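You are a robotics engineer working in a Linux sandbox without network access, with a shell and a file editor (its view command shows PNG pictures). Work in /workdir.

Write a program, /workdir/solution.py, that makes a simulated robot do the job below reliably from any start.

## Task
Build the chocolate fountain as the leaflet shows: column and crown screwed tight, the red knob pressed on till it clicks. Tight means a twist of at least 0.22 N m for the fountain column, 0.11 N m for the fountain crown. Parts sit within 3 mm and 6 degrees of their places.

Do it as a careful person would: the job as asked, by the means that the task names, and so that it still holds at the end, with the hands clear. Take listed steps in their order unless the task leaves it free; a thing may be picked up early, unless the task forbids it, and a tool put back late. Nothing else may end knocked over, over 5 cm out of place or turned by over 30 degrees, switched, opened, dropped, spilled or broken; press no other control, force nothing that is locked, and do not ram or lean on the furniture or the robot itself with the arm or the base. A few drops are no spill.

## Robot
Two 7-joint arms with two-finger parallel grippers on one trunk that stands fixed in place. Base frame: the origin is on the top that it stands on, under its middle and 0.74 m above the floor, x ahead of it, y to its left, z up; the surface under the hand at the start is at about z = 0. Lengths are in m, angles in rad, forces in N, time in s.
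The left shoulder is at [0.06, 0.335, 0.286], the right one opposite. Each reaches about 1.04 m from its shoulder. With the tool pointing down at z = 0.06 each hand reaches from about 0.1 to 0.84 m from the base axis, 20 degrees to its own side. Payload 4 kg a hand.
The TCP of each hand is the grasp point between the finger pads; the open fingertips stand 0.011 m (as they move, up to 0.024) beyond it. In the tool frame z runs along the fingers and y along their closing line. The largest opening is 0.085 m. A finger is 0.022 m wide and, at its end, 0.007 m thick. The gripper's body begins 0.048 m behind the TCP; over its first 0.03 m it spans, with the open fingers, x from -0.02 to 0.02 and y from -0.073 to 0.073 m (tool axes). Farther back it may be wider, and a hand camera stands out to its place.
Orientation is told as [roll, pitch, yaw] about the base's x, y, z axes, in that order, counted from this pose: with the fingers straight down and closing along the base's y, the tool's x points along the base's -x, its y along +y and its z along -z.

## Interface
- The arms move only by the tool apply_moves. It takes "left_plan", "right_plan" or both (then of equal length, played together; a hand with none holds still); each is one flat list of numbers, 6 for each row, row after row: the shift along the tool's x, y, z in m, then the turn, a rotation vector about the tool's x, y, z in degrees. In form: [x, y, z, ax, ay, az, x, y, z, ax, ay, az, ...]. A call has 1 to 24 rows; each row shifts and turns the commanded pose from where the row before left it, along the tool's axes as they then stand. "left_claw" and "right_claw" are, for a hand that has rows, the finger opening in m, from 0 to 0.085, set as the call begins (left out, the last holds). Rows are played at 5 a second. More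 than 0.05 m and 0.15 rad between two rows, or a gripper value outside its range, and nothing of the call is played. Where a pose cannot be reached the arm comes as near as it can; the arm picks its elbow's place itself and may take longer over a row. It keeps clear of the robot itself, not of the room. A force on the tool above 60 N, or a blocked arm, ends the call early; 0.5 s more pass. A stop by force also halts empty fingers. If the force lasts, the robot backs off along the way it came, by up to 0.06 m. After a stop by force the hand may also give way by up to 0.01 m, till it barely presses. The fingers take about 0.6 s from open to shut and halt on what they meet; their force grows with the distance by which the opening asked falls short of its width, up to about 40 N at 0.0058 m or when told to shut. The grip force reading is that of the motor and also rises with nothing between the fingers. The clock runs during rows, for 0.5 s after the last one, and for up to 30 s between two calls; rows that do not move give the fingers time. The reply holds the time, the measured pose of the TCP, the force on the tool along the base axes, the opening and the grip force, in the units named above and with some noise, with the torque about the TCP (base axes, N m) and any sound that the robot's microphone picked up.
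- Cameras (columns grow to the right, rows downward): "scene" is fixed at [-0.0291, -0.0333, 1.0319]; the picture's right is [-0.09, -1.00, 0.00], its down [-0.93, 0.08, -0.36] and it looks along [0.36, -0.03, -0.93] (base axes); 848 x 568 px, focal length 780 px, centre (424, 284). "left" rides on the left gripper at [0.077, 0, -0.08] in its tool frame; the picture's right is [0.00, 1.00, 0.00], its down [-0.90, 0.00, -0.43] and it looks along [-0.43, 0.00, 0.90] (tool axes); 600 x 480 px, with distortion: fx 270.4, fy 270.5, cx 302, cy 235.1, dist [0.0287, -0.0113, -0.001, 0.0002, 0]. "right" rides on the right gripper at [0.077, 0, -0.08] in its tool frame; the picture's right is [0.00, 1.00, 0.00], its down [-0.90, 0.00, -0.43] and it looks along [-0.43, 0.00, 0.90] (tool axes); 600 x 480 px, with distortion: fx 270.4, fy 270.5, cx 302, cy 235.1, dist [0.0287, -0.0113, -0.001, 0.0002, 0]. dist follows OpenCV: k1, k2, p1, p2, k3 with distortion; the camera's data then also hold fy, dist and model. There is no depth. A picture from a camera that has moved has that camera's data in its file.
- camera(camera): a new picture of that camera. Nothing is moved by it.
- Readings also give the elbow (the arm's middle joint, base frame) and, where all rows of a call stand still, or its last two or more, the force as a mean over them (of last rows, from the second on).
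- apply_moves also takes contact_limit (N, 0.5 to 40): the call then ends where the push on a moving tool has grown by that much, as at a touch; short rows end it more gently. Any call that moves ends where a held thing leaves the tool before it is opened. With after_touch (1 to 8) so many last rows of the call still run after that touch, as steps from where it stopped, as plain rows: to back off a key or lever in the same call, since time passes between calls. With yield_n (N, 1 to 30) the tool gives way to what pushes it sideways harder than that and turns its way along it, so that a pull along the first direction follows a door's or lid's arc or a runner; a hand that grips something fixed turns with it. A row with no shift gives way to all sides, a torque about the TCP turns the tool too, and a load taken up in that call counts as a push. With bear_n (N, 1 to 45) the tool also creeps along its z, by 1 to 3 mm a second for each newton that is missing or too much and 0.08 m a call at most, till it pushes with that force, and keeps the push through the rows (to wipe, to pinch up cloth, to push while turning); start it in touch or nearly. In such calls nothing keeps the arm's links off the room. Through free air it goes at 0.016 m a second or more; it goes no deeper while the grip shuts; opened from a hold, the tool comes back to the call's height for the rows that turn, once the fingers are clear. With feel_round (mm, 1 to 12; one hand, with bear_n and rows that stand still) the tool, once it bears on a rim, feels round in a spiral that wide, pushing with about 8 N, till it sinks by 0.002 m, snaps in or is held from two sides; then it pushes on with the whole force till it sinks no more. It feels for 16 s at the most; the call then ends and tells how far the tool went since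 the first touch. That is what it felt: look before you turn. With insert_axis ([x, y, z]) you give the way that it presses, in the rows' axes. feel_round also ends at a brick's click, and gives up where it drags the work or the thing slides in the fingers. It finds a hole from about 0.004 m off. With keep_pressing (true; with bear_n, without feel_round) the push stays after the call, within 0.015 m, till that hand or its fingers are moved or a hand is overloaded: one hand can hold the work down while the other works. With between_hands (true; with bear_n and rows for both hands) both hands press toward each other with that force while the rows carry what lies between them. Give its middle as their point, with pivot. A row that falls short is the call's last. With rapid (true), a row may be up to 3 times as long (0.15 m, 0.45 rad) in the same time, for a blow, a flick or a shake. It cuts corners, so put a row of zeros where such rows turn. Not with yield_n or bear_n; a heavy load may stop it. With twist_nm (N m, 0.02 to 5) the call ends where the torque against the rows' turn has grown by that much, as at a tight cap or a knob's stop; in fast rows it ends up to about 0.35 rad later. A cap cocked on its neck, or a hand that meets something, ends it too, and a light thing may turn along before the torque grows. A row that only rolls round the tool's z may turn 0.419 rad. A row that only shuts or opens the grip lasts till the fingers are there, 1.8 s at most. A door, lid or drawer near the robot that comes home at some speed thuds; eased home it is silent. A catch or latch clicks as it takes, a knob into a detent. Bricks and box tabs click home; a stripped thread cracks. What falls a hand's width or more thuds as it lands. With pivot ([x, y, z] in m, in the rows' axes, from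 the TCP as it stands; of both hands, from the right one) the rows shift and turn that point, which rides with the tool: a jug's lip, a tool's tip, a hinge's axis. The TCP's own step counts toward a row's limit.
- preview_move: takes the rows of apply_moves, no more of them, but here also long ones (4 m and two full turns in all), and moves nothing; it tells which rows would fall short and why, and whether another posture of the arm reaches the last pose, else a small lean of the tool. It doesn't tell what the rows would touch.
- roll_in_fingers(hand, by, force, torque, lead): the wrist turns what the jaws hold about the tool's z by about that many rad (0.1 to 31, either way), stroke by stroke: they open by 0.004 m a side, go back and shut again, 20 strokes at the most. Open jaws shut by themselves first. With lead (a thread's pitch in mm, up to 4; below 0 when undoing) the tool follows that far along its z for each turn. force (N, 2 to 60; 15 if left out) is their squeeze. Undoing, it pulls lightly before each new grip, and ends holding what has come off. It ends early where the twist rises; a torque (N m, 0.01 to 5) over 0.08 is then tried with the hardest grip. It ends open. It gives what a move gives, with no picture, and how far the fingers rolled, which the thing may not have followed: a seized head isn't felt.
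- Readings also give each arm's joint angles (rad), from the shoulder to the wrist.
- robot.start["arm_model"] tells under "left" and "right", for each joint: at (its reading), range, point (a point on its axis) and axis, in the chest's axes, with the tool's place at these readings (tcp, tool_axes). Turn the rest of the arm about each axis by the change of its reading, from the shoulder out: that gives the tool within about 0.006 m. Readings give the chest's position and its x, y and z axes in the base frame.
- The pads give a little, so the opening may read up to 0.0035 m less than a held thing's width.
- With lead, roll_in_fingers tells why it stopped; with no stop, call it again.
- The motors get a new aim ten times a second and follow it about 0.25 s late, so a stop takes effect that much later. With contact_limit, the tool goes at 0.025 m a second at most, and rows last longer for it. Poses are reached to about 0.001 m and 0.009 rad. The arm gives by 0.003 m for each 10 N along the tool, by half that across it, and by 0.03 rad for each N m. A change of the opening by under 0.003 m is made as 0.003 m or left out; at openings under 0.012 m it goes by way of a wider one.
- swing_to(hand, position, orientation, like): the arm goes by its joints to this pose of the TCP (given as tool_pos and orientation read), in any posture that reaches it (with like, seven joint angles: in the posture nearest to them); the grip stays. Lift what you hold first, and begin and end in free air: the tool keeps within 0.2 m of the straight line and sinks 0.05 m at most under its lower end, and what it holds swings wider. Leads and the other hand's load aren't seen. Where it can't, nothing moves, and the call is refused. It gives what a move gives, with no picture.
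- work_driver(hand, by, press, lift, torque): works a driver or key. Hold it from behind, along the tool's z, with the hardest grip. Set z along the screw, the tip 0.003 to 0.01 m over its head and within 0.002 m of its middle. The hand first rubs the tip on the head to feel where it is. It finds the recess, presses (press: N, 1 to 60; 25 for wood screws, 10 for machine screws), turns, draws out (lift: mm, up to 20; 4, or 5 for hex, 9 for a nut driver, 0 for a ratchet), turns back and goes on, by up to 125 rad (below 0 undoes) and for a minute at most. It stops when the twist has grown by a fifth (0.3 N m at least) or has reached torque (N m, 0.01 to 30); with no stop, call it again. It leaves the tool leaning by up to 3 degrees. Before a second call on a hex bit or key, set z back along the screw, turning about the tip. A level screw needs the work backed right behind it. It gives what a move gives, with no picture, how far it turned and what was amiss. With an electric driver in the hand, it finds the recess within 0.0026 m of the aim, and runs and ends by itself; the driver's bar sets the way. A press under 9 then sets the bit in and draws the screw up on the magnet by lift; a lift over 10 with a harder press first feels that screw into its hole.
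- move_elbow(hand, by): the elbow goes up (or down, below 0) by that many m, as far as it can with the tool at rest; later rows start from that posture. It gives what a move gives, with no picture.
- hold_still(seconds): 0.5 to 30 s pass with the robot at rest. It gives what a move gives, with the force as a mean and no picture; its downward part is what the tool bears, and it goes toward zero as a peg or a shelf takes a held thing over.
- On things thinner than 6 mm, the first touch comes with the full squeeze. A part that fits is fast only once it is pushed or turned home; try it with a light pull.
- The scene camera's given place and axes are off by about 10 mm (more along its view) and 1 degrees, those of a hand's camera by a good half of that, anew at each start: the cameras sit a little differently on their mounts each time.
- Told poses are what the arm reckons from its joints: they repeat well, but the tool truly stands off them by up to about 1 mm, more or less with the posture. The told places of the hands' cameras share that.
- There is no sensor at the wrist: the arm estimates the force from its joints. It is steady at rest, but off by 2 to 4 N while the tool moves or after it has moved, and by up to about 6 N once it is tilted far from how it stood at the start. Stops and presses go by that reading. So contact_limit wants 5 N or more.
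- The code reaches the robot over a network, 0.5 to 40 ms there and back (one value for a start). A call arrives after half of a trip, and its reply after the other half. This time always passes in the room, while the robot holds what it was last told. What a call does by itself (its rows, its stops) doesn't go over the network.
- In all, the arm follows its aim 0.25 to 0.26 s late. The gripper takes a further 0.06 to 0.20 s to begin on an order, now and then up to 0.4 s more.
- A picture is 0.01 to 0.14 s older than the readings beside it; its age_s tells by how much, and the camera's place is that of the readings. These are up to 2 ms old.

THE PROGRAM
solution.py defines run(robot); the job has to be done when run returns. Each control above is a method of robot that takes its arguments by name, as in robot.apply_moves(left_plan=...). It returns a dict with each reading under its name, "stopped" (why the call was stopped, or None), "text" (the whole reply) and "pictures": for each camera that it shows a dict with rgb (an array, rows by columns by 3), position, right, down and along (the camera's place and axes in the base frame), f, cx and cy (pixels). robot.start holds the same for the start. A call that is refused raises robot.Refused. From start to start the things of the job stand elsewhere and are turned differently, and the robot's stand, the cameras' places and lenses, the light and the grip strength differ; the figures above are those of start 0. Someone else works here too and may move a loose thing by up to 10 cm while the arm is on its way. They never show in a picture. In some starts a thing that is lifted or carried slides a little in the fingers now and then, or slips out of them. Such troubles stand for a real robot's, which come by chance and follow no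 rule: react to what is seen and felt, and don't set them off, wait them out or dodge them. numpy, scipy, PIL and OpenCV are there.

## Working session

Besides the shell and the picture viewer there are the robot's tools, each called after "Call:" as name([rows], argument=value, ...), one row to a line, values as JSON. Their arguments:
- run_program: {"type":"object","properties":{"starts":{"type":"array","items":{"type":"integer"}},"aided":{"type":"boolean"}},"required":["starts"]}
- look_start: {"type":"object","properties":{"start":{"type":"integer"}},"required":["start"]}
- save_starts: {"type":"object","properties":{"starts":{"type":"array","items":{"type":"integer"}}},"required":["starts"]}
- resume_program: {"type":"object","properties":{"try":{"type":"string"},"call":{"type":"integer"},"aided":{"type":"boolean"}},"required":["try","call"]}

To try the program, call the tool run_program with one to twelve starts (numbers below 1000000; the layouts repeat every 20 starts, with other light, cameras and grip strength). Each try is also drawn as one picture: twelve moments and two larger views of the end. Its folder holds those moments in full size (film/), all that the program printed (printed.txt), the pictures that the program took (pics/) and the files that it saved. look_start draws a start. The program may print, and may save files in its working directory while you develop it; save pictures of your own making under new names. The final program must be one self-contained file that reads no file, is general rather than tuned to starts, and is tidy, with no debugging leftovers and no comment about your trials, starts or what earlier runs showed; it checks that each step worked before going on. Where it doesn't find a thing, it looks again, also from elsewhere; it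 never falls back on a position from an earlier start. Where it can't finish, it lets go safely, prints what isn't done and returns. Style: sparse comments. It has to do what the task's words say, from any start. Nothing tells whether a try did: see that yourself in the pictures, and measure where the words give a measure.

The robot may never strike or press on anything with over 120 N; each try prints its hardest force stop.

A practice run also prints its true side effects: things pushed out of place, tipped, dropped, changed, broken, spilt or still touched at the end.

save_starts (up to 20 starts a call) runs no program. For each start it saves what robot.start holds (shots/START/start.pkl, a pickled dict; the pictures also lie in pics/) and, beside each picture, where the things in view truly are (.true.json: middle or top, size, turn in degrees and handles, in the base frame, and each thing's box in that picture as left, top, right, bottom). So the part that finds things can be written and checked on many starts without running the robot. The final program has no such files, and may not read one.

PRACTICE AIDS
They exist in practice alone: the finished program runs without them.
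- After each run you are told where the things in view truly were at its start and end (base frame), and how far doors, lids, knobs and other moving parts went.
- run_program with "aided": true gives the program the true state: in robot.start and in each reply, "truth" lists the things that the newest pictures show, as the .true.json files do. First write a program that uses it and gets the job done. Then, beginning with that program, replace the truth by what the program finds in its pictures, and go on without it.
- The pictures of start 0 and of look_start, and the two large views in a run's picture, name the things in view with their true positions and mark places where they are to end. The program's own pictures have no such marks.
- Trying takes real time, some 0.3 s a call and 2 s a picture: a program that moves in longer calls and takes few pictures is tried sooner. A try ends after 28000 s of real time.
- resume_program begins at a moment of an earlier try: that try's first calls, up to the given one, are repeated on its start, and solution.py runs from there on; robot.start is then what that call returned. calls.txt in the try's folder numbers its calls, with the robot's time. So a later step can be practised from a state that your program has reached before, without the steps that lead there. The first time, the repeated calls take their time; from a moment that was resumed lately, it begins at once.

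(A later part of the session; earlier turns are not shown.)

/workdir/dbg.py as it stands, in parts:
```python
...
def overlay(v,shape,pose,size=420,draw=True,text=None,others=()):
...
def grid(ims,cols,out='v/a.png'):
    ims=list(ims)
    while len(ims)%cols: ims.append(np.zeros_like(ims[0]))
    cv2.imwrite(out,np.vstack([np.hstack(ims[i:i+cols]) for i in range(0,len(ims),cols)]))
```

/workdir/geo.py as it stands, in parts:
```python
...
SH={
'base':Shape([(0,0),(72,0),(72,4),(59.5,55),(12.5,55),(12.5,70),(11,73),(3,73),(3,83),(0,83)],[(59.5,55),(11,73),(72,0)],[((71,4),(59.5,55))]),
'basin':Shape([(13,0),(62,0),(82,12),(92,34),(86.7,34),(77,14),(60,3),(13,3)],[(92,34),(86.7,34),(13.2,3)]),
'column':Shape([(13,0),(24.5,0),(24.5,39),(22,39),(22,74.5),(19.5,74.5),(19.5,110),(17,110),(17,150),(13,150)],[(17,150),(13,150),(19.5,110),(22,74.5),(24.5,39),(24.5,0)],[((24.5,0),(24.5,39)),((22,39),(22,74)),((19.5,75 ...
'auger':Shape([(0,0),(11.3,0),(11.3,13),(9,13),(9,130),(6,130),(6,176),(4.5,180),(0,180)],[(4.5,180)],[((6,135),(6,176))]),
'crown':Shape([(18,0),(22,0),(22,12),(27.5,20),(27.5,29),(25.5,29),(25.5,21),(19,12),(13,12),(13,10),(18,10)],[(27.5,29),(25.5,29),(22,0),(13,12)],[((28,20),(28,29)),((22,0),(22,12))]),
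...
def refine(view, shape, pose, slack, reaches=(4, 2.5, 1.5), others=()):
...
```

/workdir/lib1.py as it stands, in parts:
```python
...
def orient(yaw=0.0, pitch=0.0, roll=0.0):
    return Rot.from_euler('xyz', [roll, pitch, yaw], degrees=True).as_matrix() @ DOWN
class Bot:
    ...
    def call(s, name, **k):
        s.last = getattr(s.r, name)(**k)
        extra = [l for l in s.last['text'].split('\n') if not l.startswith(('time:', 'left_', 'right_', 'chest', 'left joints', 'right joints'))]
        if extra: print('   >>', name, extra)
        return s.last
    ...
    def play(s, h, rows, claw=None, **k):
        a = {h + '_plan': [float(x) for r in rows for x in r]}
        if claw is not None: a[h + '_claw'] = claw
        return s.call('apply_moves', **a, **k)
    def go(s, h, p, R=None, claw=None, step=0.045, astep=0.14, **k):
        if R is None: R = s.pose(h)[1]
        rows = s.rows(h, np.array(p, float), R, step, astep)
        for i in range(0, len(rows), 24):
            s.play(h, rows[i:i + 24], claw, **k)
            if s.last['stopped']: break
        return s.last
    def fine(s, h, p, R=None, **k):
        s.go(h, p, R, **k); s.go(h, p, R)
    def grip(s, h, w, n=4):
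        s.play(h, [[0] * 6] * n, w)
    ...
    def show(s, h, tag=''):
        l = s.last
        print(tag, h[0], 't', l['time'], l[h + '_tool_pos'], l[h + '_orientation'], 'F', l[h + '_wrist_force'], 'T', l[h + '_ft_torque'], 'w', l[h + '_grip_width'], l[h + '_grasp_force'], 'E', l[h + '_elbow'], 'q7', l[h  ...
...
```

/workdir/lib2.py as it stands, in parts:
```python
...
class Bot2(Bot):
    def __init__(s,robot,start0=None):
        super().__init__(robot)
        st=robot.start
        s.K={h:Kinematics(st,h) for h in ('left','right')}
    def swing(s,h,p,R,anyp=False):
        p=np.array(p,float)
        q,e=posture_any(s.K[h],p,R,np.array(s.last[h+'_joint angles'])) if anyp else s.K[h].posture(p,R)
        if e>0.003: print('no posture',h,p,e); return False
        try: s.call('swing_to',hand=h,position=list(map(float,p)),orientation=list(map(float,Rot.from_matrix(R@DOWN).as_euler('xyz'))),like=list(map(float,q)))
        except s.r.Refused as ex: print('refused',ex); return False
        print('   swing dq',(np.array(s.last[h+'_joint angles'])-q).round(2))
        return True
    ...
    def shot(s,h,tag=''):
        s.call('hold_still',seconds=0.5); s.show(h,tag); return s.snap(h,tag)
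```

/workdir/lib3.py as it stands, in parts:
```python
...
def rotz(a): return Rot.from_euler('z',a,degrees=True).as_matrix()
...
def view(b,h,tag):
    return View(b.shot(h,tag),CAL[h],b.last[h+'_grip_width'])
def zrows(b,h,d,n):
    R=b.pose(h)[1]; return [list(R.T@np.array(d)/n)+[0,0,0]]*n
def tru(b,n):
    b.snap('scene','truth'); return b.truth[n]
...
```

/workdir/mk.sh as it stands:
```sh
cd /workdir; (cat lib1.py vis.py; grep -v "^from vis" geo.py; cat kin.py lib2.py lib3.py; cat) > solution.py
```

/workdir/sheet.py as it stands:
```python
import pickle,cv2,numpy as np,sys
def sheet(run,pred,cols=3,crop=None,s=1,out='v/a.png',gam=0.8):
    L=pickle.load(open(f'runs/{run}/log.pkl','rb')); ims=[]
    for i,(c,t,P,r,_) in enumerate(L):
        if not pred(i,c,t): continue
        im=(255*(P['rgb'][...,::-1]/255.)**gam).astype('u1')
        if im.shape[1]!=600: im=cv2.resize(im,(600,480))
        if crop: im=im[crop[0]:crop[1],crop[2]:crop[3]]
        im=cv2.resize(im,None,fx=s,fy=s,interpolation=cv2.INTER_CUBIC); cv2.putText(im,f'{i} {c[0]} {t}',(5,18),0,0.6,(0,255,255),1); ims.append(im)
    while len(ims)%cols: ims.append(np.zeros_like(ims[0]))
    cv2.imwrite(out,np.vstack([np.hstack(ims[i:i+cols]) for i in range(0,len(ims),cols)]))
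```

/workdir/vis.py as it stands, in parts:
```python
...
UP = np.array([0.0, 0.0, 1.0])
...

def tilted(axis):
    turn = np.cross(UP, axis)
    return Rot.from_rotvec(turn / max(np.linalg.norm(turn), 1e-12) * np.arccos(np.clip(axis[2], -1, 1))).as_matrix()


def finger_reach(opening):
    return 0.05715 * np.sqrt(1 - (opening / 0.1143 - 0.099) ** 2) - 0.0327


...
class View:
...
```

View /workdir/v/a.png

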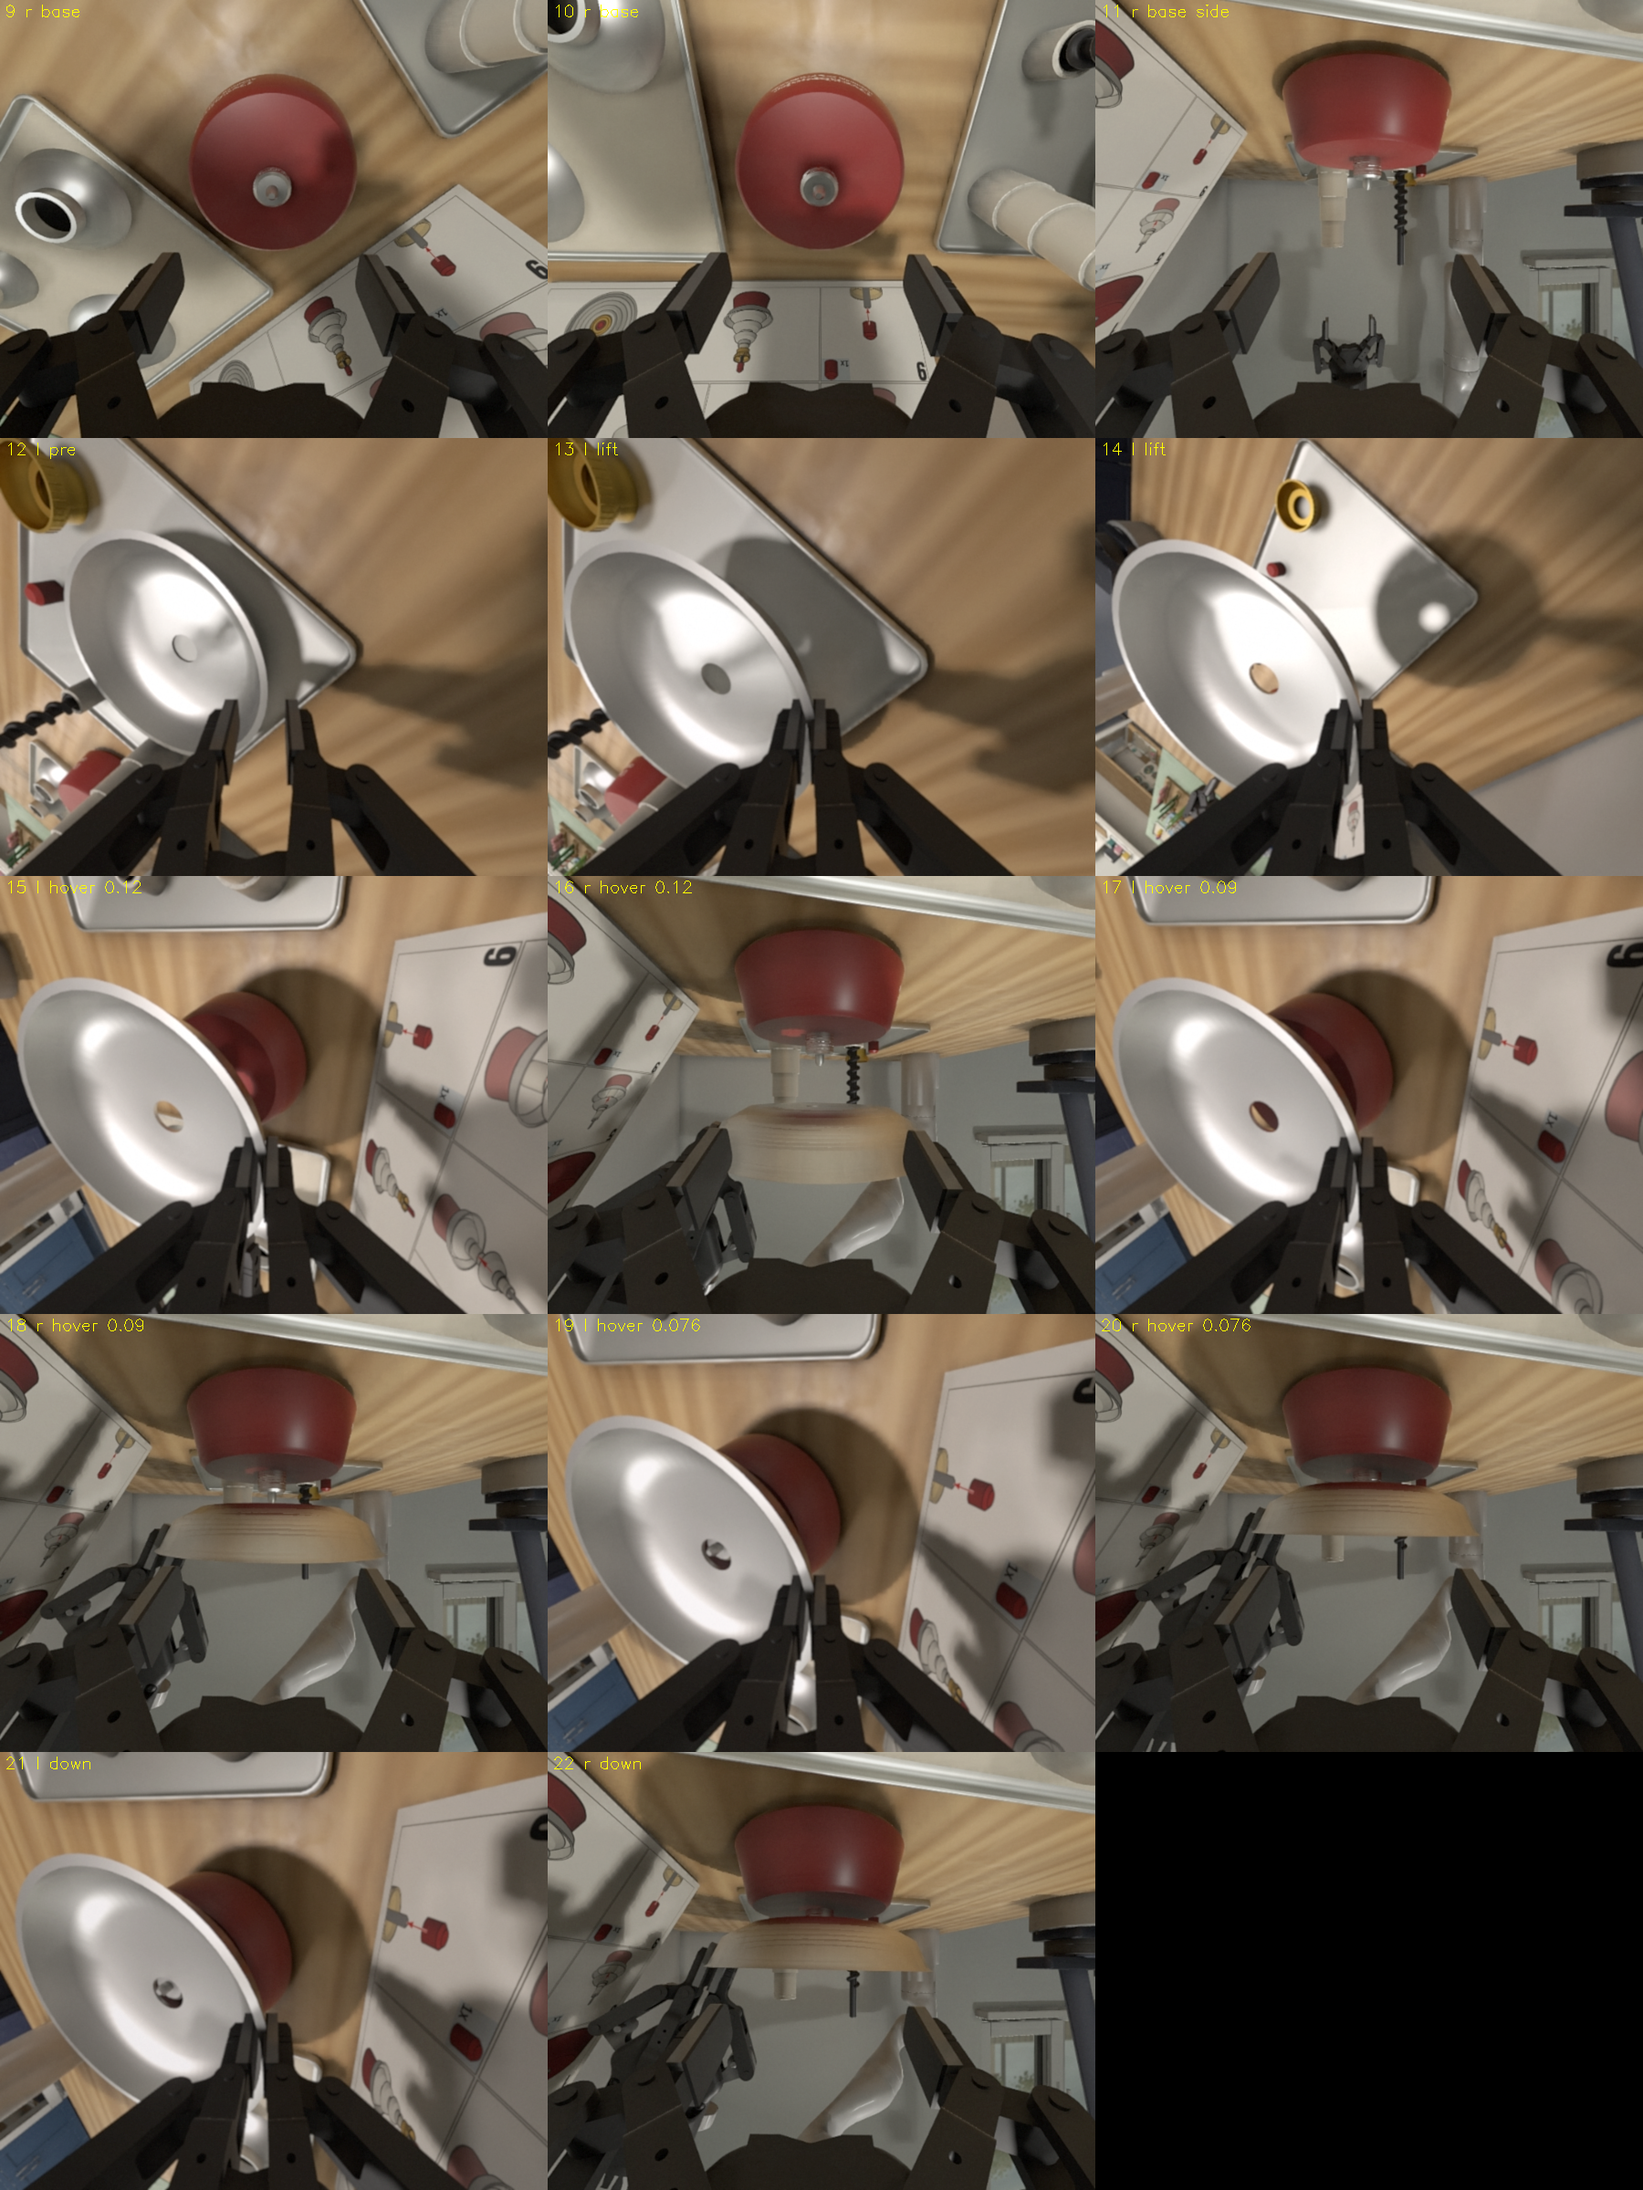

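```bash
cd /workdir && cat > t8.py <<'EOF'
import pickle
from geo import *; from dbg import *
np.set_printoptions(precision=4,suppress=True,linewidth=200)
CAL={'left':np.r_[8.1e-3,-9.55e-3,-12.45e-3,np.radians([-0.32,0.02,-0.05])],'right':np.r_[3.05e-3,5.25e-3,-6.03e-3,np.radians([0.25,-0.12,-0.61])]}
L=pickle.load(open('runs/006_start0/log.pkl','rb'))
ims=[]
for i,p in ((12,[0.404,0.2172,0.004]),(13,[0.404,0.2172,0.034]),(21,[0.413,-0.103,0.073])):
    c,t,P,r,tr=L[i]; v=View(P,CAL[c],r[c+'_grip_width'])
    print([ (x['centre'],x['tilt']) for x in tr if x['name']=='fountain basin'])
    pose=(np.array(p),UP)
    ims.append(overlay(v,SH['basin'],pose,700))
    pose,s=refine(v,SH['basin'],pose,[.003,.003,.003,.05,.05],(4,2.5,1.5)); print(pose,s, v.tool_axes.T@(pose[0]-v.tool))
    ims.append(overlay(v,SH['basin'],pose,700))
grid(ims,2)
EOF
python t8.py
```

```text
[([0.404, 0.218, 0.021], 0)]
(array([0.404 , 0.2178, 0.0053]), array([0., 0., 1.])) 0.7322885057176975 [ 0.0005 -0.0702  0.1107]
[([0.409, 0.215, 0.052], 0)]
(array([0.4043, 0.2177, 0.0351]), array([0., 0., 1.])) 0.21141001331023496 [ 0.0005 -0.0708  0.07  ]
[([0.413, -0.103, 0.09], 1)]
(array([ 0.4133, -0.1027,  0.0735]), array([0., 0., 1.])) 0.3158839602187581 [-0.0038 -0.0678  0.0684]
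```

View /workdir/v/a.png

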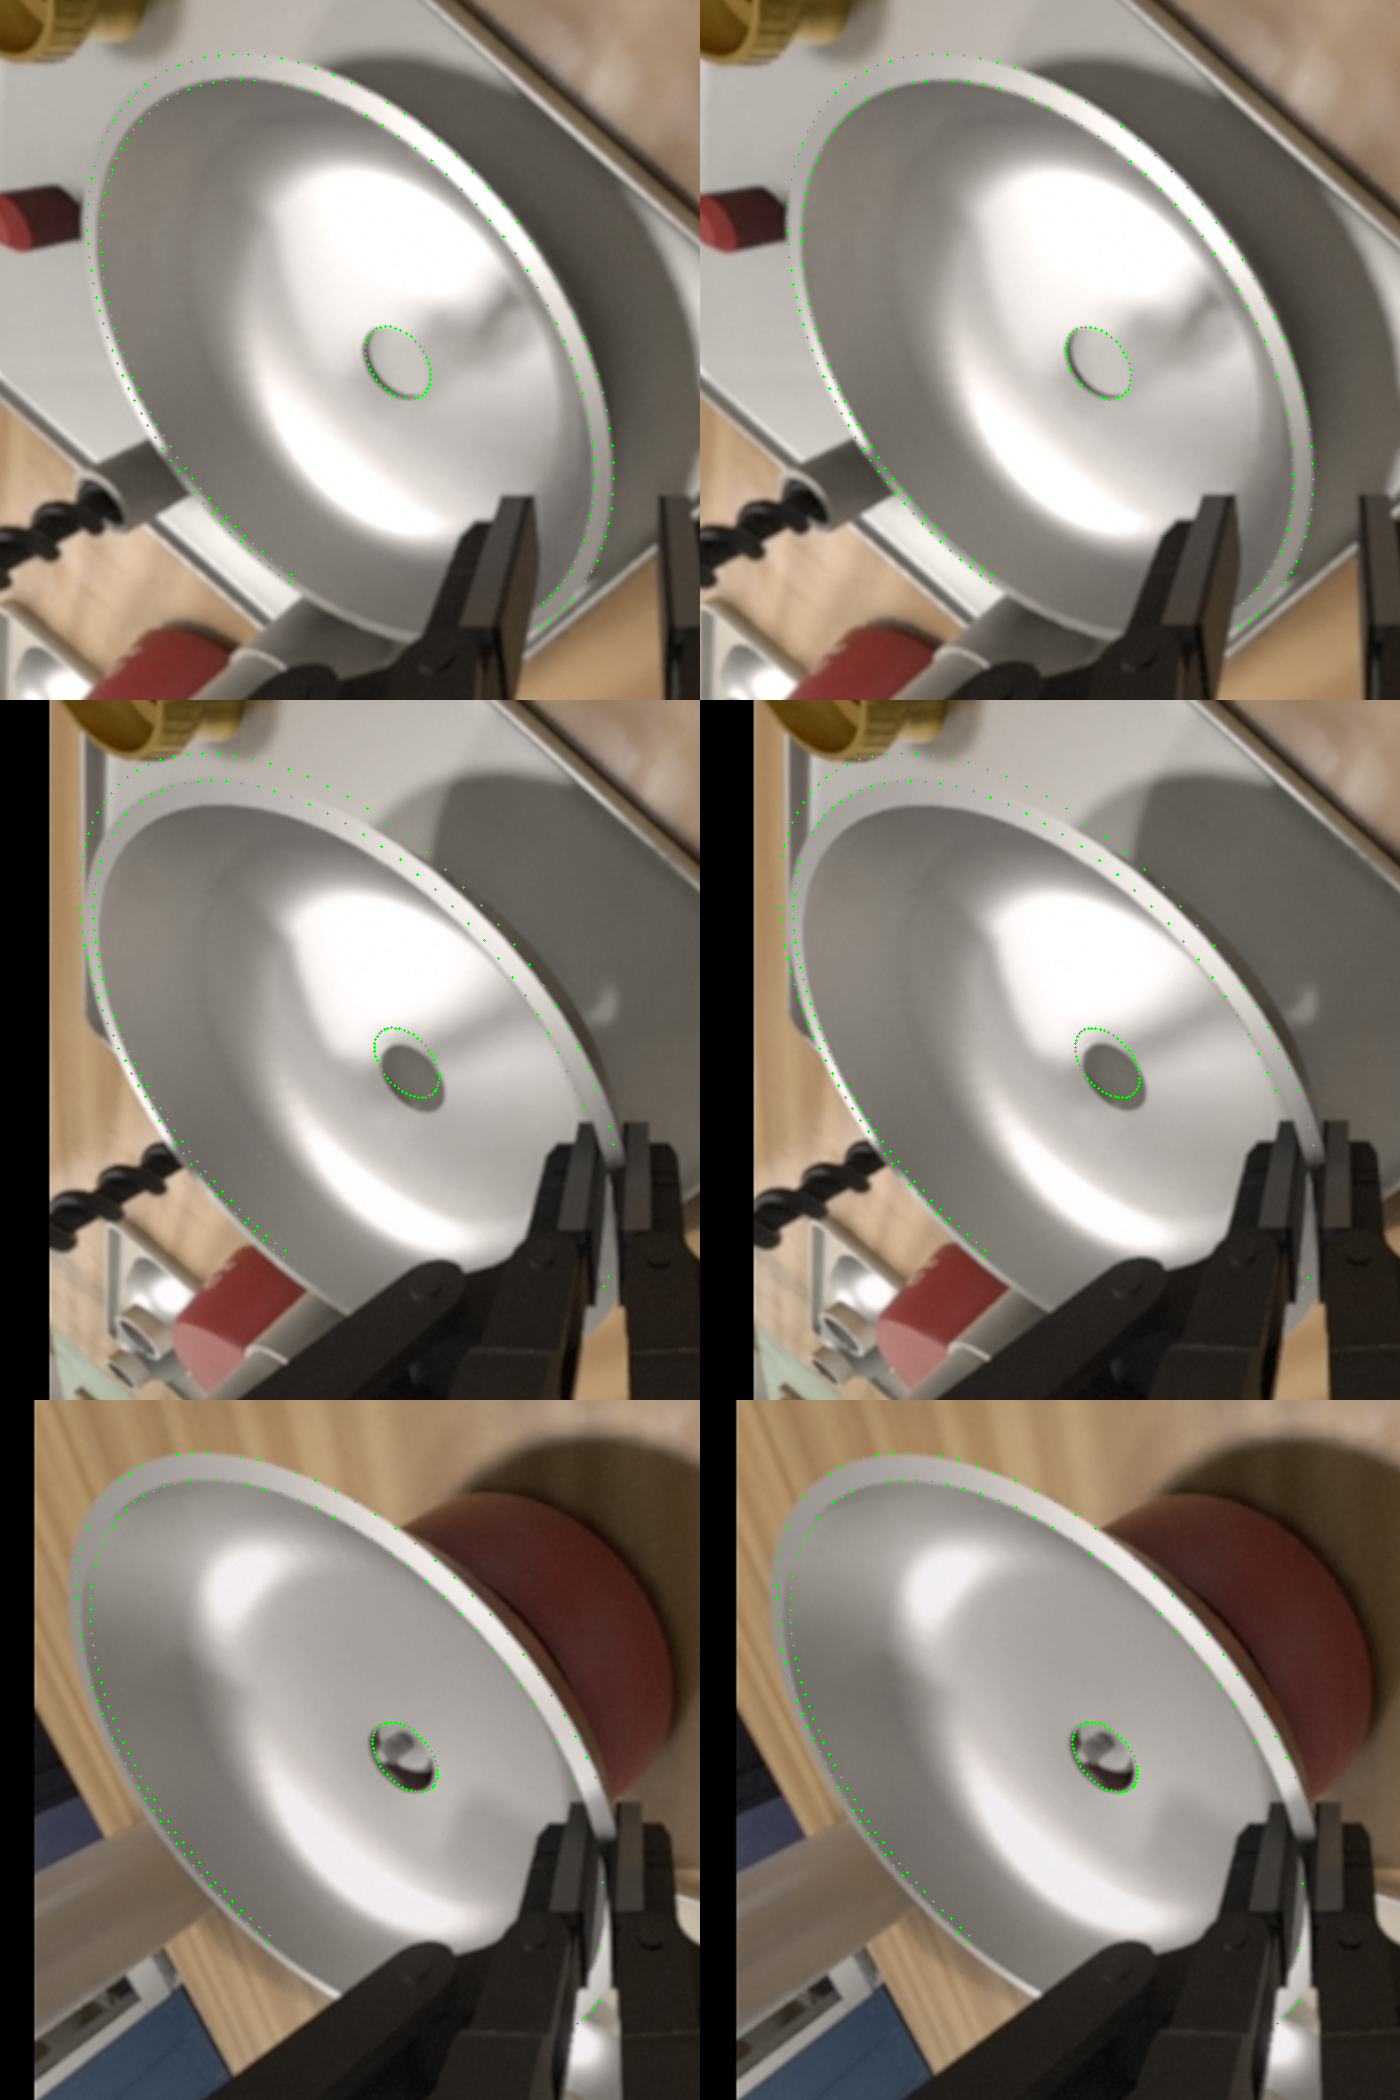

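```bash
cd /workdir && python - <<'EOF'
import re
s=open('vis.py').read()
a=s.index('def tilted'); b=s.index('def finger_reach')
s=s[:a]+'''def tilted(axis):
    """The shortest turn that takes the vertical into this axis."""
    x, y, z = axis
    k = 1 / (1 + z)
    return np.array([[1 - k * x * x, -k * x * y, x], [-k * x * y, 1 - k * y * y, y], [-x, -y, z]])


'''+s[b:]
open('vis.py','w').write(s)
EOF
python t8.py; cat runs/006_start0/calls.txt | cut -c1-150 | tail -32; ls runs/006_start0 runs/006_start0/film; python -c "
import pickle; d=pickle.load(open('shots/0/start.pkl','rb')); print(d.keys()); print(d['arm_model']['right'])"
```

```text
[([0.404, 0.218, 0.021], 0)]
(array([0.4037, 0.2174, 0.0049]), array([0.0022, 0.0036, 1.    ])) 0.7413529350053888 [ 0.0003 -0.0705  0.1112]
[([0.409, 0.215, 0.052], 0)]
(array([0.4077, 0.2203, 0.0374]), array([-0.007 , -0.0155,  0.9999])) 0.22096086644694532 [ 0.0007 -0.0676  0.0663]
[([0.413, -0.103, 0.09], 1)]
(array([ 0.412 , -0.1032,  0.0736]), array([0.02  , 0.0035, 0.9998])) 0.7169766573925398 [-0.0043 -0.0691  0.0688]
45 67.8 s apply_moves
46 68.9 s apply_moves
47 70.0 s hold_still
48 70.0 s camera
49 71.4 s apply_moves
50 72.7 s apply_moves
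51 74.0 s apply_moves
52 75.7 s apply_moves
53 77.0 s apply_moves
54 77.7 s apply_moves
55 78.7 s hold_still
56 78.7 s camera
57 79.8 s hold_still
58 79.8 s camera
59 80.7 s apply_moves
60 81.4 s apply_moves
61 82.5 s hold_still
62 82.5 s camera
63 83.5 s hold_still
64 83.5 s camera
65 84.5 s apply_moves
66 85.2 s apply_moves
67 86.2 s hold_still
68 86.2 s camera
69 87.2 s hold_still
70 87.3 s camera
71 88.7 s apply_moves
72 89.7 s hold_still
73 89.8 s camera
74 90.8 s hold_still
75 90.8 s camera
76 90.9 s camera
runs/006_start0:
calls.txt
film
film.png
log.pkl
pics
printed.txt
solution.py

runs/006_start0/film:
00_0s.png
01_11s.png
02_16s.png
03_22s.png
04_33s.png
05_38s.png
06_57s.png
07_62s.png
08_74s.png
09_85s.png
10_91s.png
11_91s.png
dict_keys(['stopped', 'text', 'time', 'left_tool_pos', 'left_orientation', 'left_wrist_force', 'left_ft_torque', 'left_grip_width', 'left_grasp_force', 'left_joint angles', 'left_elbow', 'right_tool_pos', 'right_orientation', 'right_wrist_force', 'right_ft_torque', 'right_grip_width', 'right_grasp_force', 'right_joint angles', 'right_elbow', 'chest position', 'chest axes', 'pictures', 'arm_model'])
{'at': [-0.58364, 0.61279, -1.24442, 1.59541, 0.5894, 1.36258, 2.41152], 'range': [[-3.05433, 3.05433], [-2.19911, 2.19911], [-3.05433, 3.05433], [0.03491, 2.53073], [-3.05433, 3.05433], [-2.04204, 2.04204], [-3.05433, 3.05433]], 'point': [[0.06, -0.33, -0.1283], [0.057, -0.3345, 0.0], [0.1545, -0.4065, 0.1721], [0.2525, -0.4687, 0.3477], [0.4014, -0.3281, 0.3086], [0.4785, -0.2587, 0.2869], [0.4785, -0.2582, 0.1195]], 'axis': [[0.0, 0.0, 1.0], [0.5511, 0.8345, 0.0], [-0.4799, 0.3169, -0.818], [-0.4699, 0.6945, 0.5448], [-0.7288, -0.6535, 0.2045], [-0.6675, 0.7446, 0.0009], [-0.0012, -0.0022, 1.0]], 'slides': [False, False, False, False, False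, False, False], 'tcp': [0.4787, -0.2579, -0.0226], 'tool_axes': [[-1.0, -0.0008, -0.0012], [-0.0008, 1.0, 0.0022], [0.0012, 0.0022, -1.0]]}
```

View /workdir/runs/006_start0/film.png

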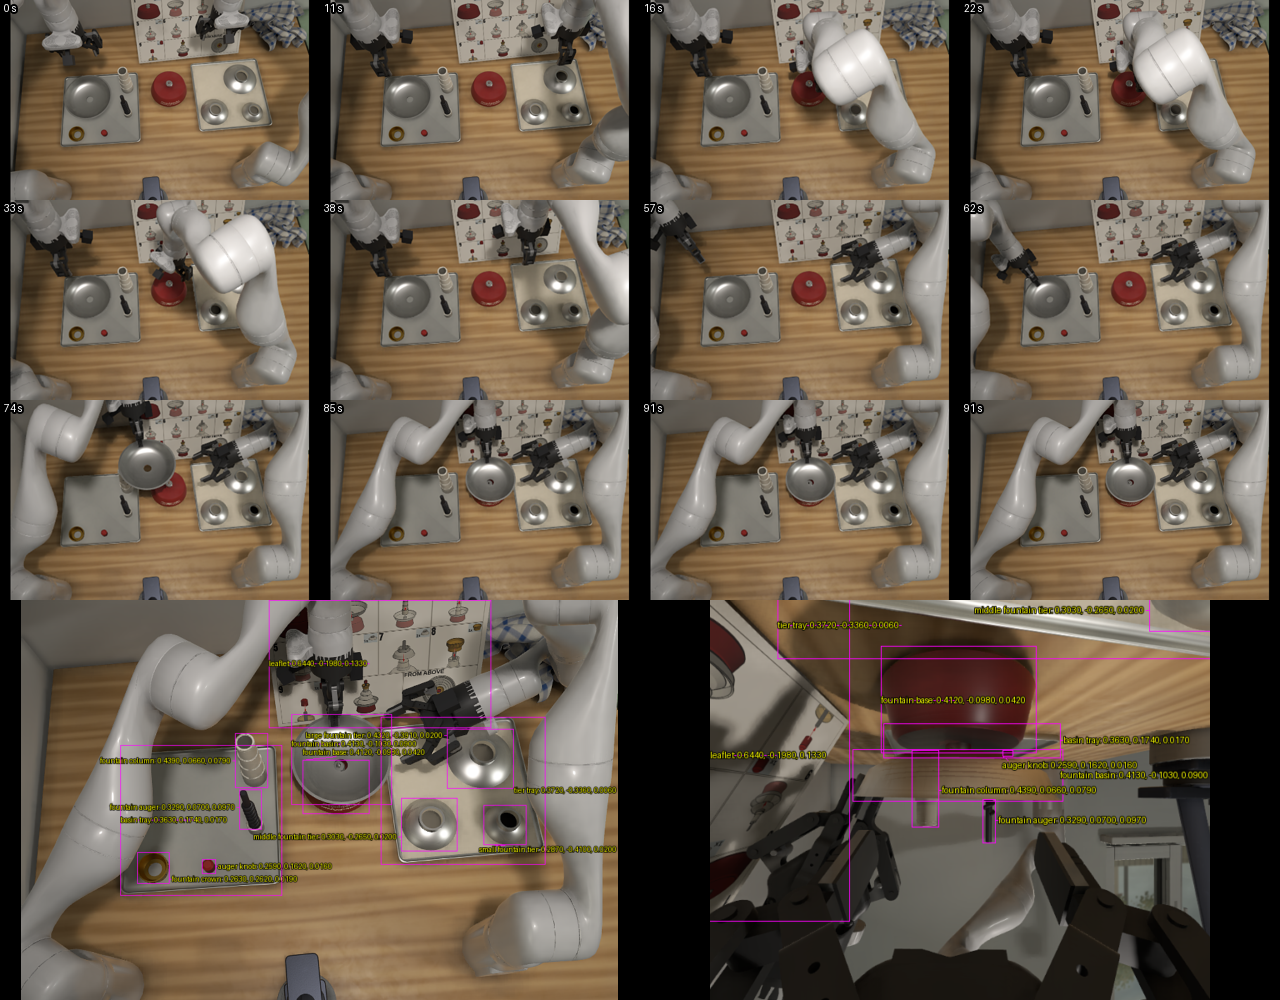

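```bash
cd /workdir && python - <<'EOF'
import pickle
d=pickle.load(open('shots/0/start.pkl','rb'))
open('lib4.py','w').write("START0="+repr({k:d[k] for k in ('arm_model','chest position','chest axes')})+"\n")
s=open('lib2.py').read().replace("st=robot.start","st=robot.start if 'arm_model' in robot.start else START0")
open('lib2.py','w').write(s)
open('mk.sh','w').write('cd /workdir; (cat lib1.py vis.py; grep -v "^from vis" geo.py; cat kin.py lib4.py lib2.py lib3.py; cat) > solution.py\n')
EOF
bash mk.sh <<'EOF'
def main(b):
    print(list(b.r.start.keys()))
    b.call('hold_still',seconds=0.5)
    B=np.array([0.412,-0.098,0])
    v=view(b,L,'hover')
    pose,s=refine(v,SH['basin'],(np.array([0.412,-0.103,0.076]),UP),[.003,.003,.003,.05,.05]); print(pose,s)
    p,R=b.pose(L)
    b.fine(L,p+(B-pose[0])*[1,1,0]+[0,0,0.003],R); v=view(b,L,'hover')
    pose,s=refine(v,SH['basin'],(B+[0,0,0.079],UP),[.003,.003,.003,.05,.05]); print(pose,s)
    b.play(L,zrows(b,L,[0,0,-0.03],15),contact_limit=5); b.show(L,'down'); v=view(b,L,'down'); b.shot(Rr,'down')
    print(tru(b,'fountain basin'),b.truth['fountain base'])
    b.grip(L,0.026,4); b.show(L,'open'); print(tru(b,'fountain basin'),b.truth['fountain base'])
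    p,R=b.pose(L); b.go(L,p-0.05*R[:,2]); b.go(L,p+[-0.05,0,0.15]); b.shot(Rr,'basin on')
    b.swing(L,[0.35,0.3,0.3],orient(90))
    b.go(Rr,b.pose(Rr)[0]+[0,-0.03,0.15]); b.swing(Rr,[0.40,-0.15,0.3],orient(-90))
    for yaw in (-90,-135):
        b.go(Rr,B+rotz(yaw)@[0.0,0,0.16],orient(yaw)); b.shot(Rr,'basin on')
    print(tru(b,'fountain basin'),b.truth['fountain base'])
    C=np.array(b.truth['fountain column']['centre'])*[1,1,0]; print(C)
    b.go(Rr,B+[0,0,0.25],orient(-90)); b.fine(Rr,C+[0,0,0.22],orient(-90)); v=view(b,Rr,'column')
    pose,s=refine(v,SH['column'],(C+[0,0,0.004],UP),[.003,.003,.0003,.002,.002]); print(pose,s)
    C=pose[0]*[1,1,0]
    b.go(Rr,C+[0,0,0.17],claw=0.055); b.fine(Rr,C+[0,0,0.145],orient(-90)); b.shot(Rr,'pre'); b.grip(Rr,0,4); b.shot(Rr,'grip')
    b.go(Rr,C+[0,0,0.26]); v=view(b,Rr,'lift')
    pose,s=refine(v,SH['column'],(C+[0,0,0.119],UP),[.003,.003,.002,.03,.03]); print(pose,s)
    b.fine(Rr,B+[0,0,0.25],orient(-90)); v=view(b,Rr,'over')
    pose,s=refine(v,SH['column'],(B+[0,0,0.109],UP),[.003,.003,.002,.03,.03]); print(pose,s)
    b.fine(Rr,B+[0,0,0.141+0.08],orient(-90)); v=view(b,Rr,'over')
    pose,s=refine(v,SH['column'],(B+[0,0,0.08],UP),[.003,.003,.002,.03,.03]); print(pose,s)
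    b.play(Rr,zrows(b,Rr,[0,0,-0.026],13),contact_limit=5); b.show(Rr,'down'); v=view(b,Rr,'down')
    print(tru(b,'fountain column'),b.truth['fountain base'])
EOF
```

```text
(no output)
```

Call:
resume_program(try="006_start0", call=69, aided=true)

```text
start 0: the program ran to its end; ended at 150 s after 57 calls; force stops 0; side effects: fountain column is still touched; picture: runs/007_start0/film.png
truly, at the start (base frame, m): fountain base middle [0.412, -0.098, 0.042], turned -91.0 degrees; fountain basin middle [0.404, 0.218, 0.021], turned -92.0 degrees; fountain auger middle [0.329, 0.07, 0.097], turned -92.0 degrees; large fountain tier middle [0.432, -0.391, 0.02], turned -91.0 degrees; middle fountain tier middle [0.303, -0.265, 0.02], turned -91.0 degrees; small fountain tier middle [0.287, -0.41, 0.02], turned -91.0 degrees; fountain column middle [0.439, 0.066, 0.079], turned -92.0 degrees; fountain crown middle [0.263, 0.262, 0.019], turned -92.0 degrees; auger knob middle [0.259, 0.162, 0.016], turned -92.0 degrees; leaflet middle [0.644, -0.198, 0.133], turned -89.0 degrees; tier tray middle [0.372, -0.336, 0.006], turned -91.0 degrees; basin tray middle [0.363, 0.174, 0.017], turned -92.0 degrees
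truly, at the end (base frame, m): fountain base middle [0.412, -0.098, 0.042], turned -91.0 degrees; fountain basin middle [0.412, -0.098, 0.072], turned -124.0 degrees; fountain auger middle [0.329, 0.07, 0.097], turned -92.0 degrees; large fountain tier middle [0.432, -0.391, 0.02], turned -91.0 degrees; middle fountain tier middle [0.303, -0.265, 0.02], turned -91.0 degrees; small fountain tier middle [0.287, -0.41, 0.02], turned -91.0 degrees; fountain column middle [0.412, -0.098, 0.139], turned -93.0 degrees; fountain crown middle [0.263, 0.262, 0.019], turned -92.0 degrees; auger knob middle [0.259, 0.162, 0.016], turned -92.0 degrees; leaflet middle [0.644, -0.198, 0.133], turned -89.0 degrees; tier tray middle [0.372, -0.336, 0.006], turned -91.0 degrees; basin tray middle [0.363, 0.174, 0.017], turned -92.0 degrees
0.4117, -0.0974, 0.1599] [0.004, 0.0, -2.354] F [-0.3, 0.8, 0.0] T [0.08, 0.35, -0.19] w 0.0852 0.2 E [0.1759, -0.18, 0.6609] q7 0.471
{'name': 'fountain basin', 'centre': [0.412, -0.098, 0.072], 'size': [0.182, 0.182, 0.034], 'yaw': -124.0, 'tilt': 0, 'foot_top_z': [0.055, 0.089]} {'name': 'fountain base', 'centre': [0.412, -0.098, 0.042], 'size': [0.144, 0.144, 0.083], 'yaw': -91.0, 'tilt': 0, 'foot_top_z': [0.0, 0.083]}
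[0.439 0.066 0.   ]
column r t 132.3 [0.4389, 0.0672, 0.2197] [0.004, 0.002, -1.574] F [0.0, 0.6, -0.1] T [-0.02, 0.21, 0.03] w 0.0852 0.0 E [0.2061, -0.1241, 0.6228] q7 0.904
(array([0.4386, 0.0647, 0.0031]), array([0.0018, 0.001 , 1.    ])) 0.7491820708161518
pre r t 135.8 [0.4391, 0.0644, 0.1455] [0.0, -0.002, -1.564] F [-0.7, 0.5, 0.0] T [0.17, 0.42, -0.14] w 0.0553 0.1 E [0.2198, -0.1051, 0.603] q7 0.941
grip r t 138.6 [0.4391, 0.0645, 0.1456] [0.0, 0.0, -1.564] F [-0.4, 0.3, -0.1] T [0.21, 0.44, -0.19] w 0.0341 39.6 E [0.2198, -0.1051, 0.603] q7 0.941
lift r t 140.9 [0.439, 0.0649, 0.2595] [0.0, -0.002, -1.564] F [-0.5, 0.1, -1.4] T [0.17, 0.2, -0.07] w 0.0341 40.1 E [0.203, -0.134, 0.63] q7 0.895
(array([0.4389, 0.0652, 0.1186]), array([-0.0058, -0.0002,  1.    ])) 0.6292854217673512
over r t 144.2 [0.4121, -0.098, 0.2496] [0.0, 0.004, -1.573] F [-1.5, 0.6, -0.7] T [0.04, 0.11, 0.02] w 0.0341 39.7 E [0.1559, -0.232, 0.6839] q7 1.115
(array([ 0.4119, -0.0973,  0.1077]), array([-0.0027, -0.0001,  1.    ])) 0.6844763106298241
over r t 146.7 [0.4119, -0.0981, 0.2212] [0.0, -0.003, -1.572] F [0.5, -0.2, -0.8] T [0.11, 0.44, -0.11] w 0.0341 40.2 E [0.1652, -0.2231, 0.679] q7 1.119
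(array([ 0.412 , -0.0984,  0.079 ]), array([-0.0037,  0.006 ,  1.    ])) 0.7015834947663596
   >> apply_moves ["stopped in row 9 (right hand): the force on the tool changed by as much as was asked; the commanded pose now lies on the row's line, as far along as the tool got"]
down r t 149.2 [0.4124, -0.1, 0.2056] [0.0, -0.007, -1.574] F [-0.8, -3.9, -0.8] T [0.12, 0.1, -0.08] w 0.0341 39.8 E [0.1712, -0.2189, 0.676] q7 1.126
down r t 150.3 [0.4124, -0.1, 0.2056] [0.0, -0.007, -1.574] F [-0.8, -3.8, -0.8] T [0.11, 0.12, -0.08] w 0.0341 40.2 E [0.1712, -0.2189, 0.676] q7 1.126
{'name': 'fountain column', 'centre': [0.412, -0.098, 0.139], 'size': [0.049, 0.049, 0.15], 'yaw': -93.0, 'tilt': 0, 'foot_top_z': [0.064, 0.214]} {'name': 'fountain base', 'centre': [0.412, -0.098, 0.042], 'size': [0.144, 0.144, 0.083], 'yaw': -91.0, 'tilt': 0, 'foot_top_z': [0.0, 0.083]}
```

```bash
cd /workdir && head -30 runs/007_start0/printed.txt | cut -c1-260; tail -5 runs/007_start0/calls.txt; python -c "
from sheet import *
sheet('007_start0',lambda i,c,t:c=='right',cols=3)"
```

```text
['stopped', 'text', 'time', 'left_tool_pos', 'left_orientation', 'left_wrist_force', 'left_mean force', 'left_ft_torque', 'left_grip_width', 'left_grasp_force', 'left_joint angles', 'left_elbow', 'right_tool_pos', 'right_orientation', 'right_wrist_force', 'rig
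hover l t 89.3 [0.5013, -0.0983, 0.1141] [-0.374, -0.004, -1.571] F [2.8, -0.6, -1.1] T [0.3, 0.11, -0.09] w 0.0048 38.3 E [0.3741, 0.1011, 0.4469] q7 -2.241
(array([ 0.4122, -0.1027,  0.0755]), array([0.0108, 0.0042, 0.9999])) 0.7389528320489178
hover l t 91.8 [0.5011, -0.094, 0.1166] [-0.374, -0.004, -1.571] F [2.0, -1.4, -1.9] T [0.14, -0.07, -0.19] w 0.0048 37.8 E [0.374, 0.1039, 0.452] q7 -2.234
(array([ 0.4121, -0.0984,  0.0785]), array([0.0115, 0.0041, 0.9999])) 0.7510928860135958
   >> apply_moves ["stopped in row 14 (left hand): the force on the tool changed by as much as was asked; the commanded pose now lies on the row's line, as far along as the tool got"]
down l t 95.2 [0.5006, -0.0937, 0.0944] [-0.374, -0.004, -1.571] F [1.1, -0.4, -0.1] T [0.1, -0.1, -0.11] w 0.0048 37.2 E [0.3759, 0.1032, 0.4459] q7 -2.225
down l t 96.3 [0.5008, -0.0938, 0.0948] [-0.374, -0.004, -1.571] F [1.1, -0.5, -0.3] T [0.11, -0.13, -0.1] w 0.0048 37.5 E [0.3759, 0.1032, 0.4459] q7 -2.225
down r t 97.3 [0.4304, -0.209, 0.1358] [0.007, -1.126, 1.74] F [-1.4, 4.2, 0.7] T [-0.49, 0.21, -0.05] w 0.0852 0.0 E [0.3952, -0.3501, 0.54] q7 -0.185
{'name': 'fountain basin', 'centre': [0.412, -0.098, 0.073], 'size': [0.182, 0.182, 0.034], 'yaw': -124.0, 'tilt': 1, 'foot_top_z': [0.055, 0.091]} {'name': 'fountain base', 'centre': [0.412, -0.098, 0.042], 'size': [0.144, 0.144, 0.083], 'yaw': -91.0, 'tilt':
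open l t 98.9 [0.4998, -0.0938, 0.0944] [-0.374, -0.004, -1.571] F [0.6, 0.0, 1.6] T [-0.01, 0.09, -0.22] w 0.026 0.1 E [0.3762, 0.103, 0.4472] q7 -2.225
{'name': 'fountain basin', 'centre': [0.412, -0.098, 0.072], 'size': [0.182, 0.182, 0.034], 'yaw': -124.0, 'tilt': 0, 'foot_top_z': [0.055, 0.089]} {'name': 'fountain base', 'centre': [0.412, -0.098, 0.042], 'size': [0.144, 0.144, 0.083], 'yaw': -91.0, 'tilt':
basin on r t 102.1 [0.4304, -0.209, 0.1359] [0.005, -1.126, 1.742] F [-1.5, 4.1, 0.5] T [-0.47, 0.23, -0.09] w 0.0852 0.0 E [0.3941, -0.35, 0.54] q7 -0.185
   swing dq [ 0.16 -0.    0.17  0.   -0.    0.    0.01]
   swing dq [-0.03 -0.   -0.04  0.    0.01 -0.   -0.01]
basin on r t 123.2 [0.412, -0.098, 0.16] [-0.002, 0.002, -1.567] F [-0.6, -0.2, 0.1] T [0.41, 0.26, 0.0] w 0.0852 0.1 E [0.191, -0.2047, 0.666] q7 1.154
basin on r t 125.9 [0.4117, -0.0974, 0.1599] [0.004, 0.0, -2.354] F [-0.3, 0.8, 0.0] T [0.08, 0.35, -0.19] w 0.0852 0.2 E [0.1759, -0.18, 0.6609] q7 0.471
{'name': 'fountain basin', 'centre': [0.412, -0.098, 0.072], 'size': [0.182, 0.182, 0.034], 'yaw': -124.0, 'tilt': 0, 'foot_top_z': [0.055, 0.089]} {'name': 'fountain base', 'centre': [0.412, -0.098, 0.042], 'size': [0.144, 0.144, 0.083], 'yaw': -91.0, 'tilt':
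[0.439 0.066 0.   ]
column r t 132.3 [0.4389, 0.0672, 0.2197] [0.004, 0.002, -1.574] F [0.0, 0.6, -0.1] T [-0.02, 0.21, 0.03] w 0.0852 0.0 E [0.2061, -0.1241, 0.6228] q7 0.904
(array([0.4386, 0.0647, 0.0031]), array([0.0018, 0.001 , 1.    ])) 0.7491820708161518
pre r t 135.8 [0.4391, 0.0644, 0.1455] [0.0, -0.002, -1.564] F [-0.7, 0.5, 0.0] T [0.17, 0.42, -0.14] w 0.0553 0.1 E [0.2198, -0.1051, 0.603] q7 0.941
grip r t 138.6 [0.4391, 0.0645, 0.1456] [0.0, 0.0, -1.564] F [-0.4, 0.3, -0.1] T [0.21, 0.44, -0.19] w 0.0341 39.6 E [0.2198, -0.1051, 0.603] q7 0.941
lift r t 140.9 [0.439, 0.0649, 0.2595] [0.0, -0.002, -1.564] F [-0.5, 0.1, -1.4] T [0.17, 0.2, -0.07] w 0.0341 40.1 E [0.203, -0.134, 0.63] q7 0.895
(array([0.4389, 0.0652, 0.1186]), array([-0.0058, -0.0002,  1.    ])) 0.6292854217673512
over r t 144.2 [0.4121, -0.098, 0.2496] [0.0, 0.004, -1.573] F [-1.5, 0.6, -0.7] T [0.04, 0.11, 0.02] w 0.0341 39.7 E [0.1559, -0.232, 0.6839] q7 1.115
(array([ 0.4119, -0.0973,  0.1077]), array([-0.0027, -0.0001,  1.    ])) 0.6844763106298241
over r t 146.7 [0.4119, -0.0981, 0.2212] [0.0, -0.003, -1.572] F [0.5, -0.2, -0.8] T [0.11, 0.44, -0.11] w 0.0341 40.2 E [0.1652, -0.2231, 0.679] q7 1.119
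(array([ 0.412 , -0.0984,  0.079 ]), array([-0.0037,  0.006 ,  1.    ])) 0.7015834947663596
   >> apply_moves ["stopped in row 9 (right hand): the force on the tool changed by as much as was asked; the commanded pose now lies on the row's line, as far along as the tool got"]
122 146.8 s camera
123 149.2 s apply_moves
124 150.3 s hold_still
125 150.3 s camera
126 150.3 s camera
```

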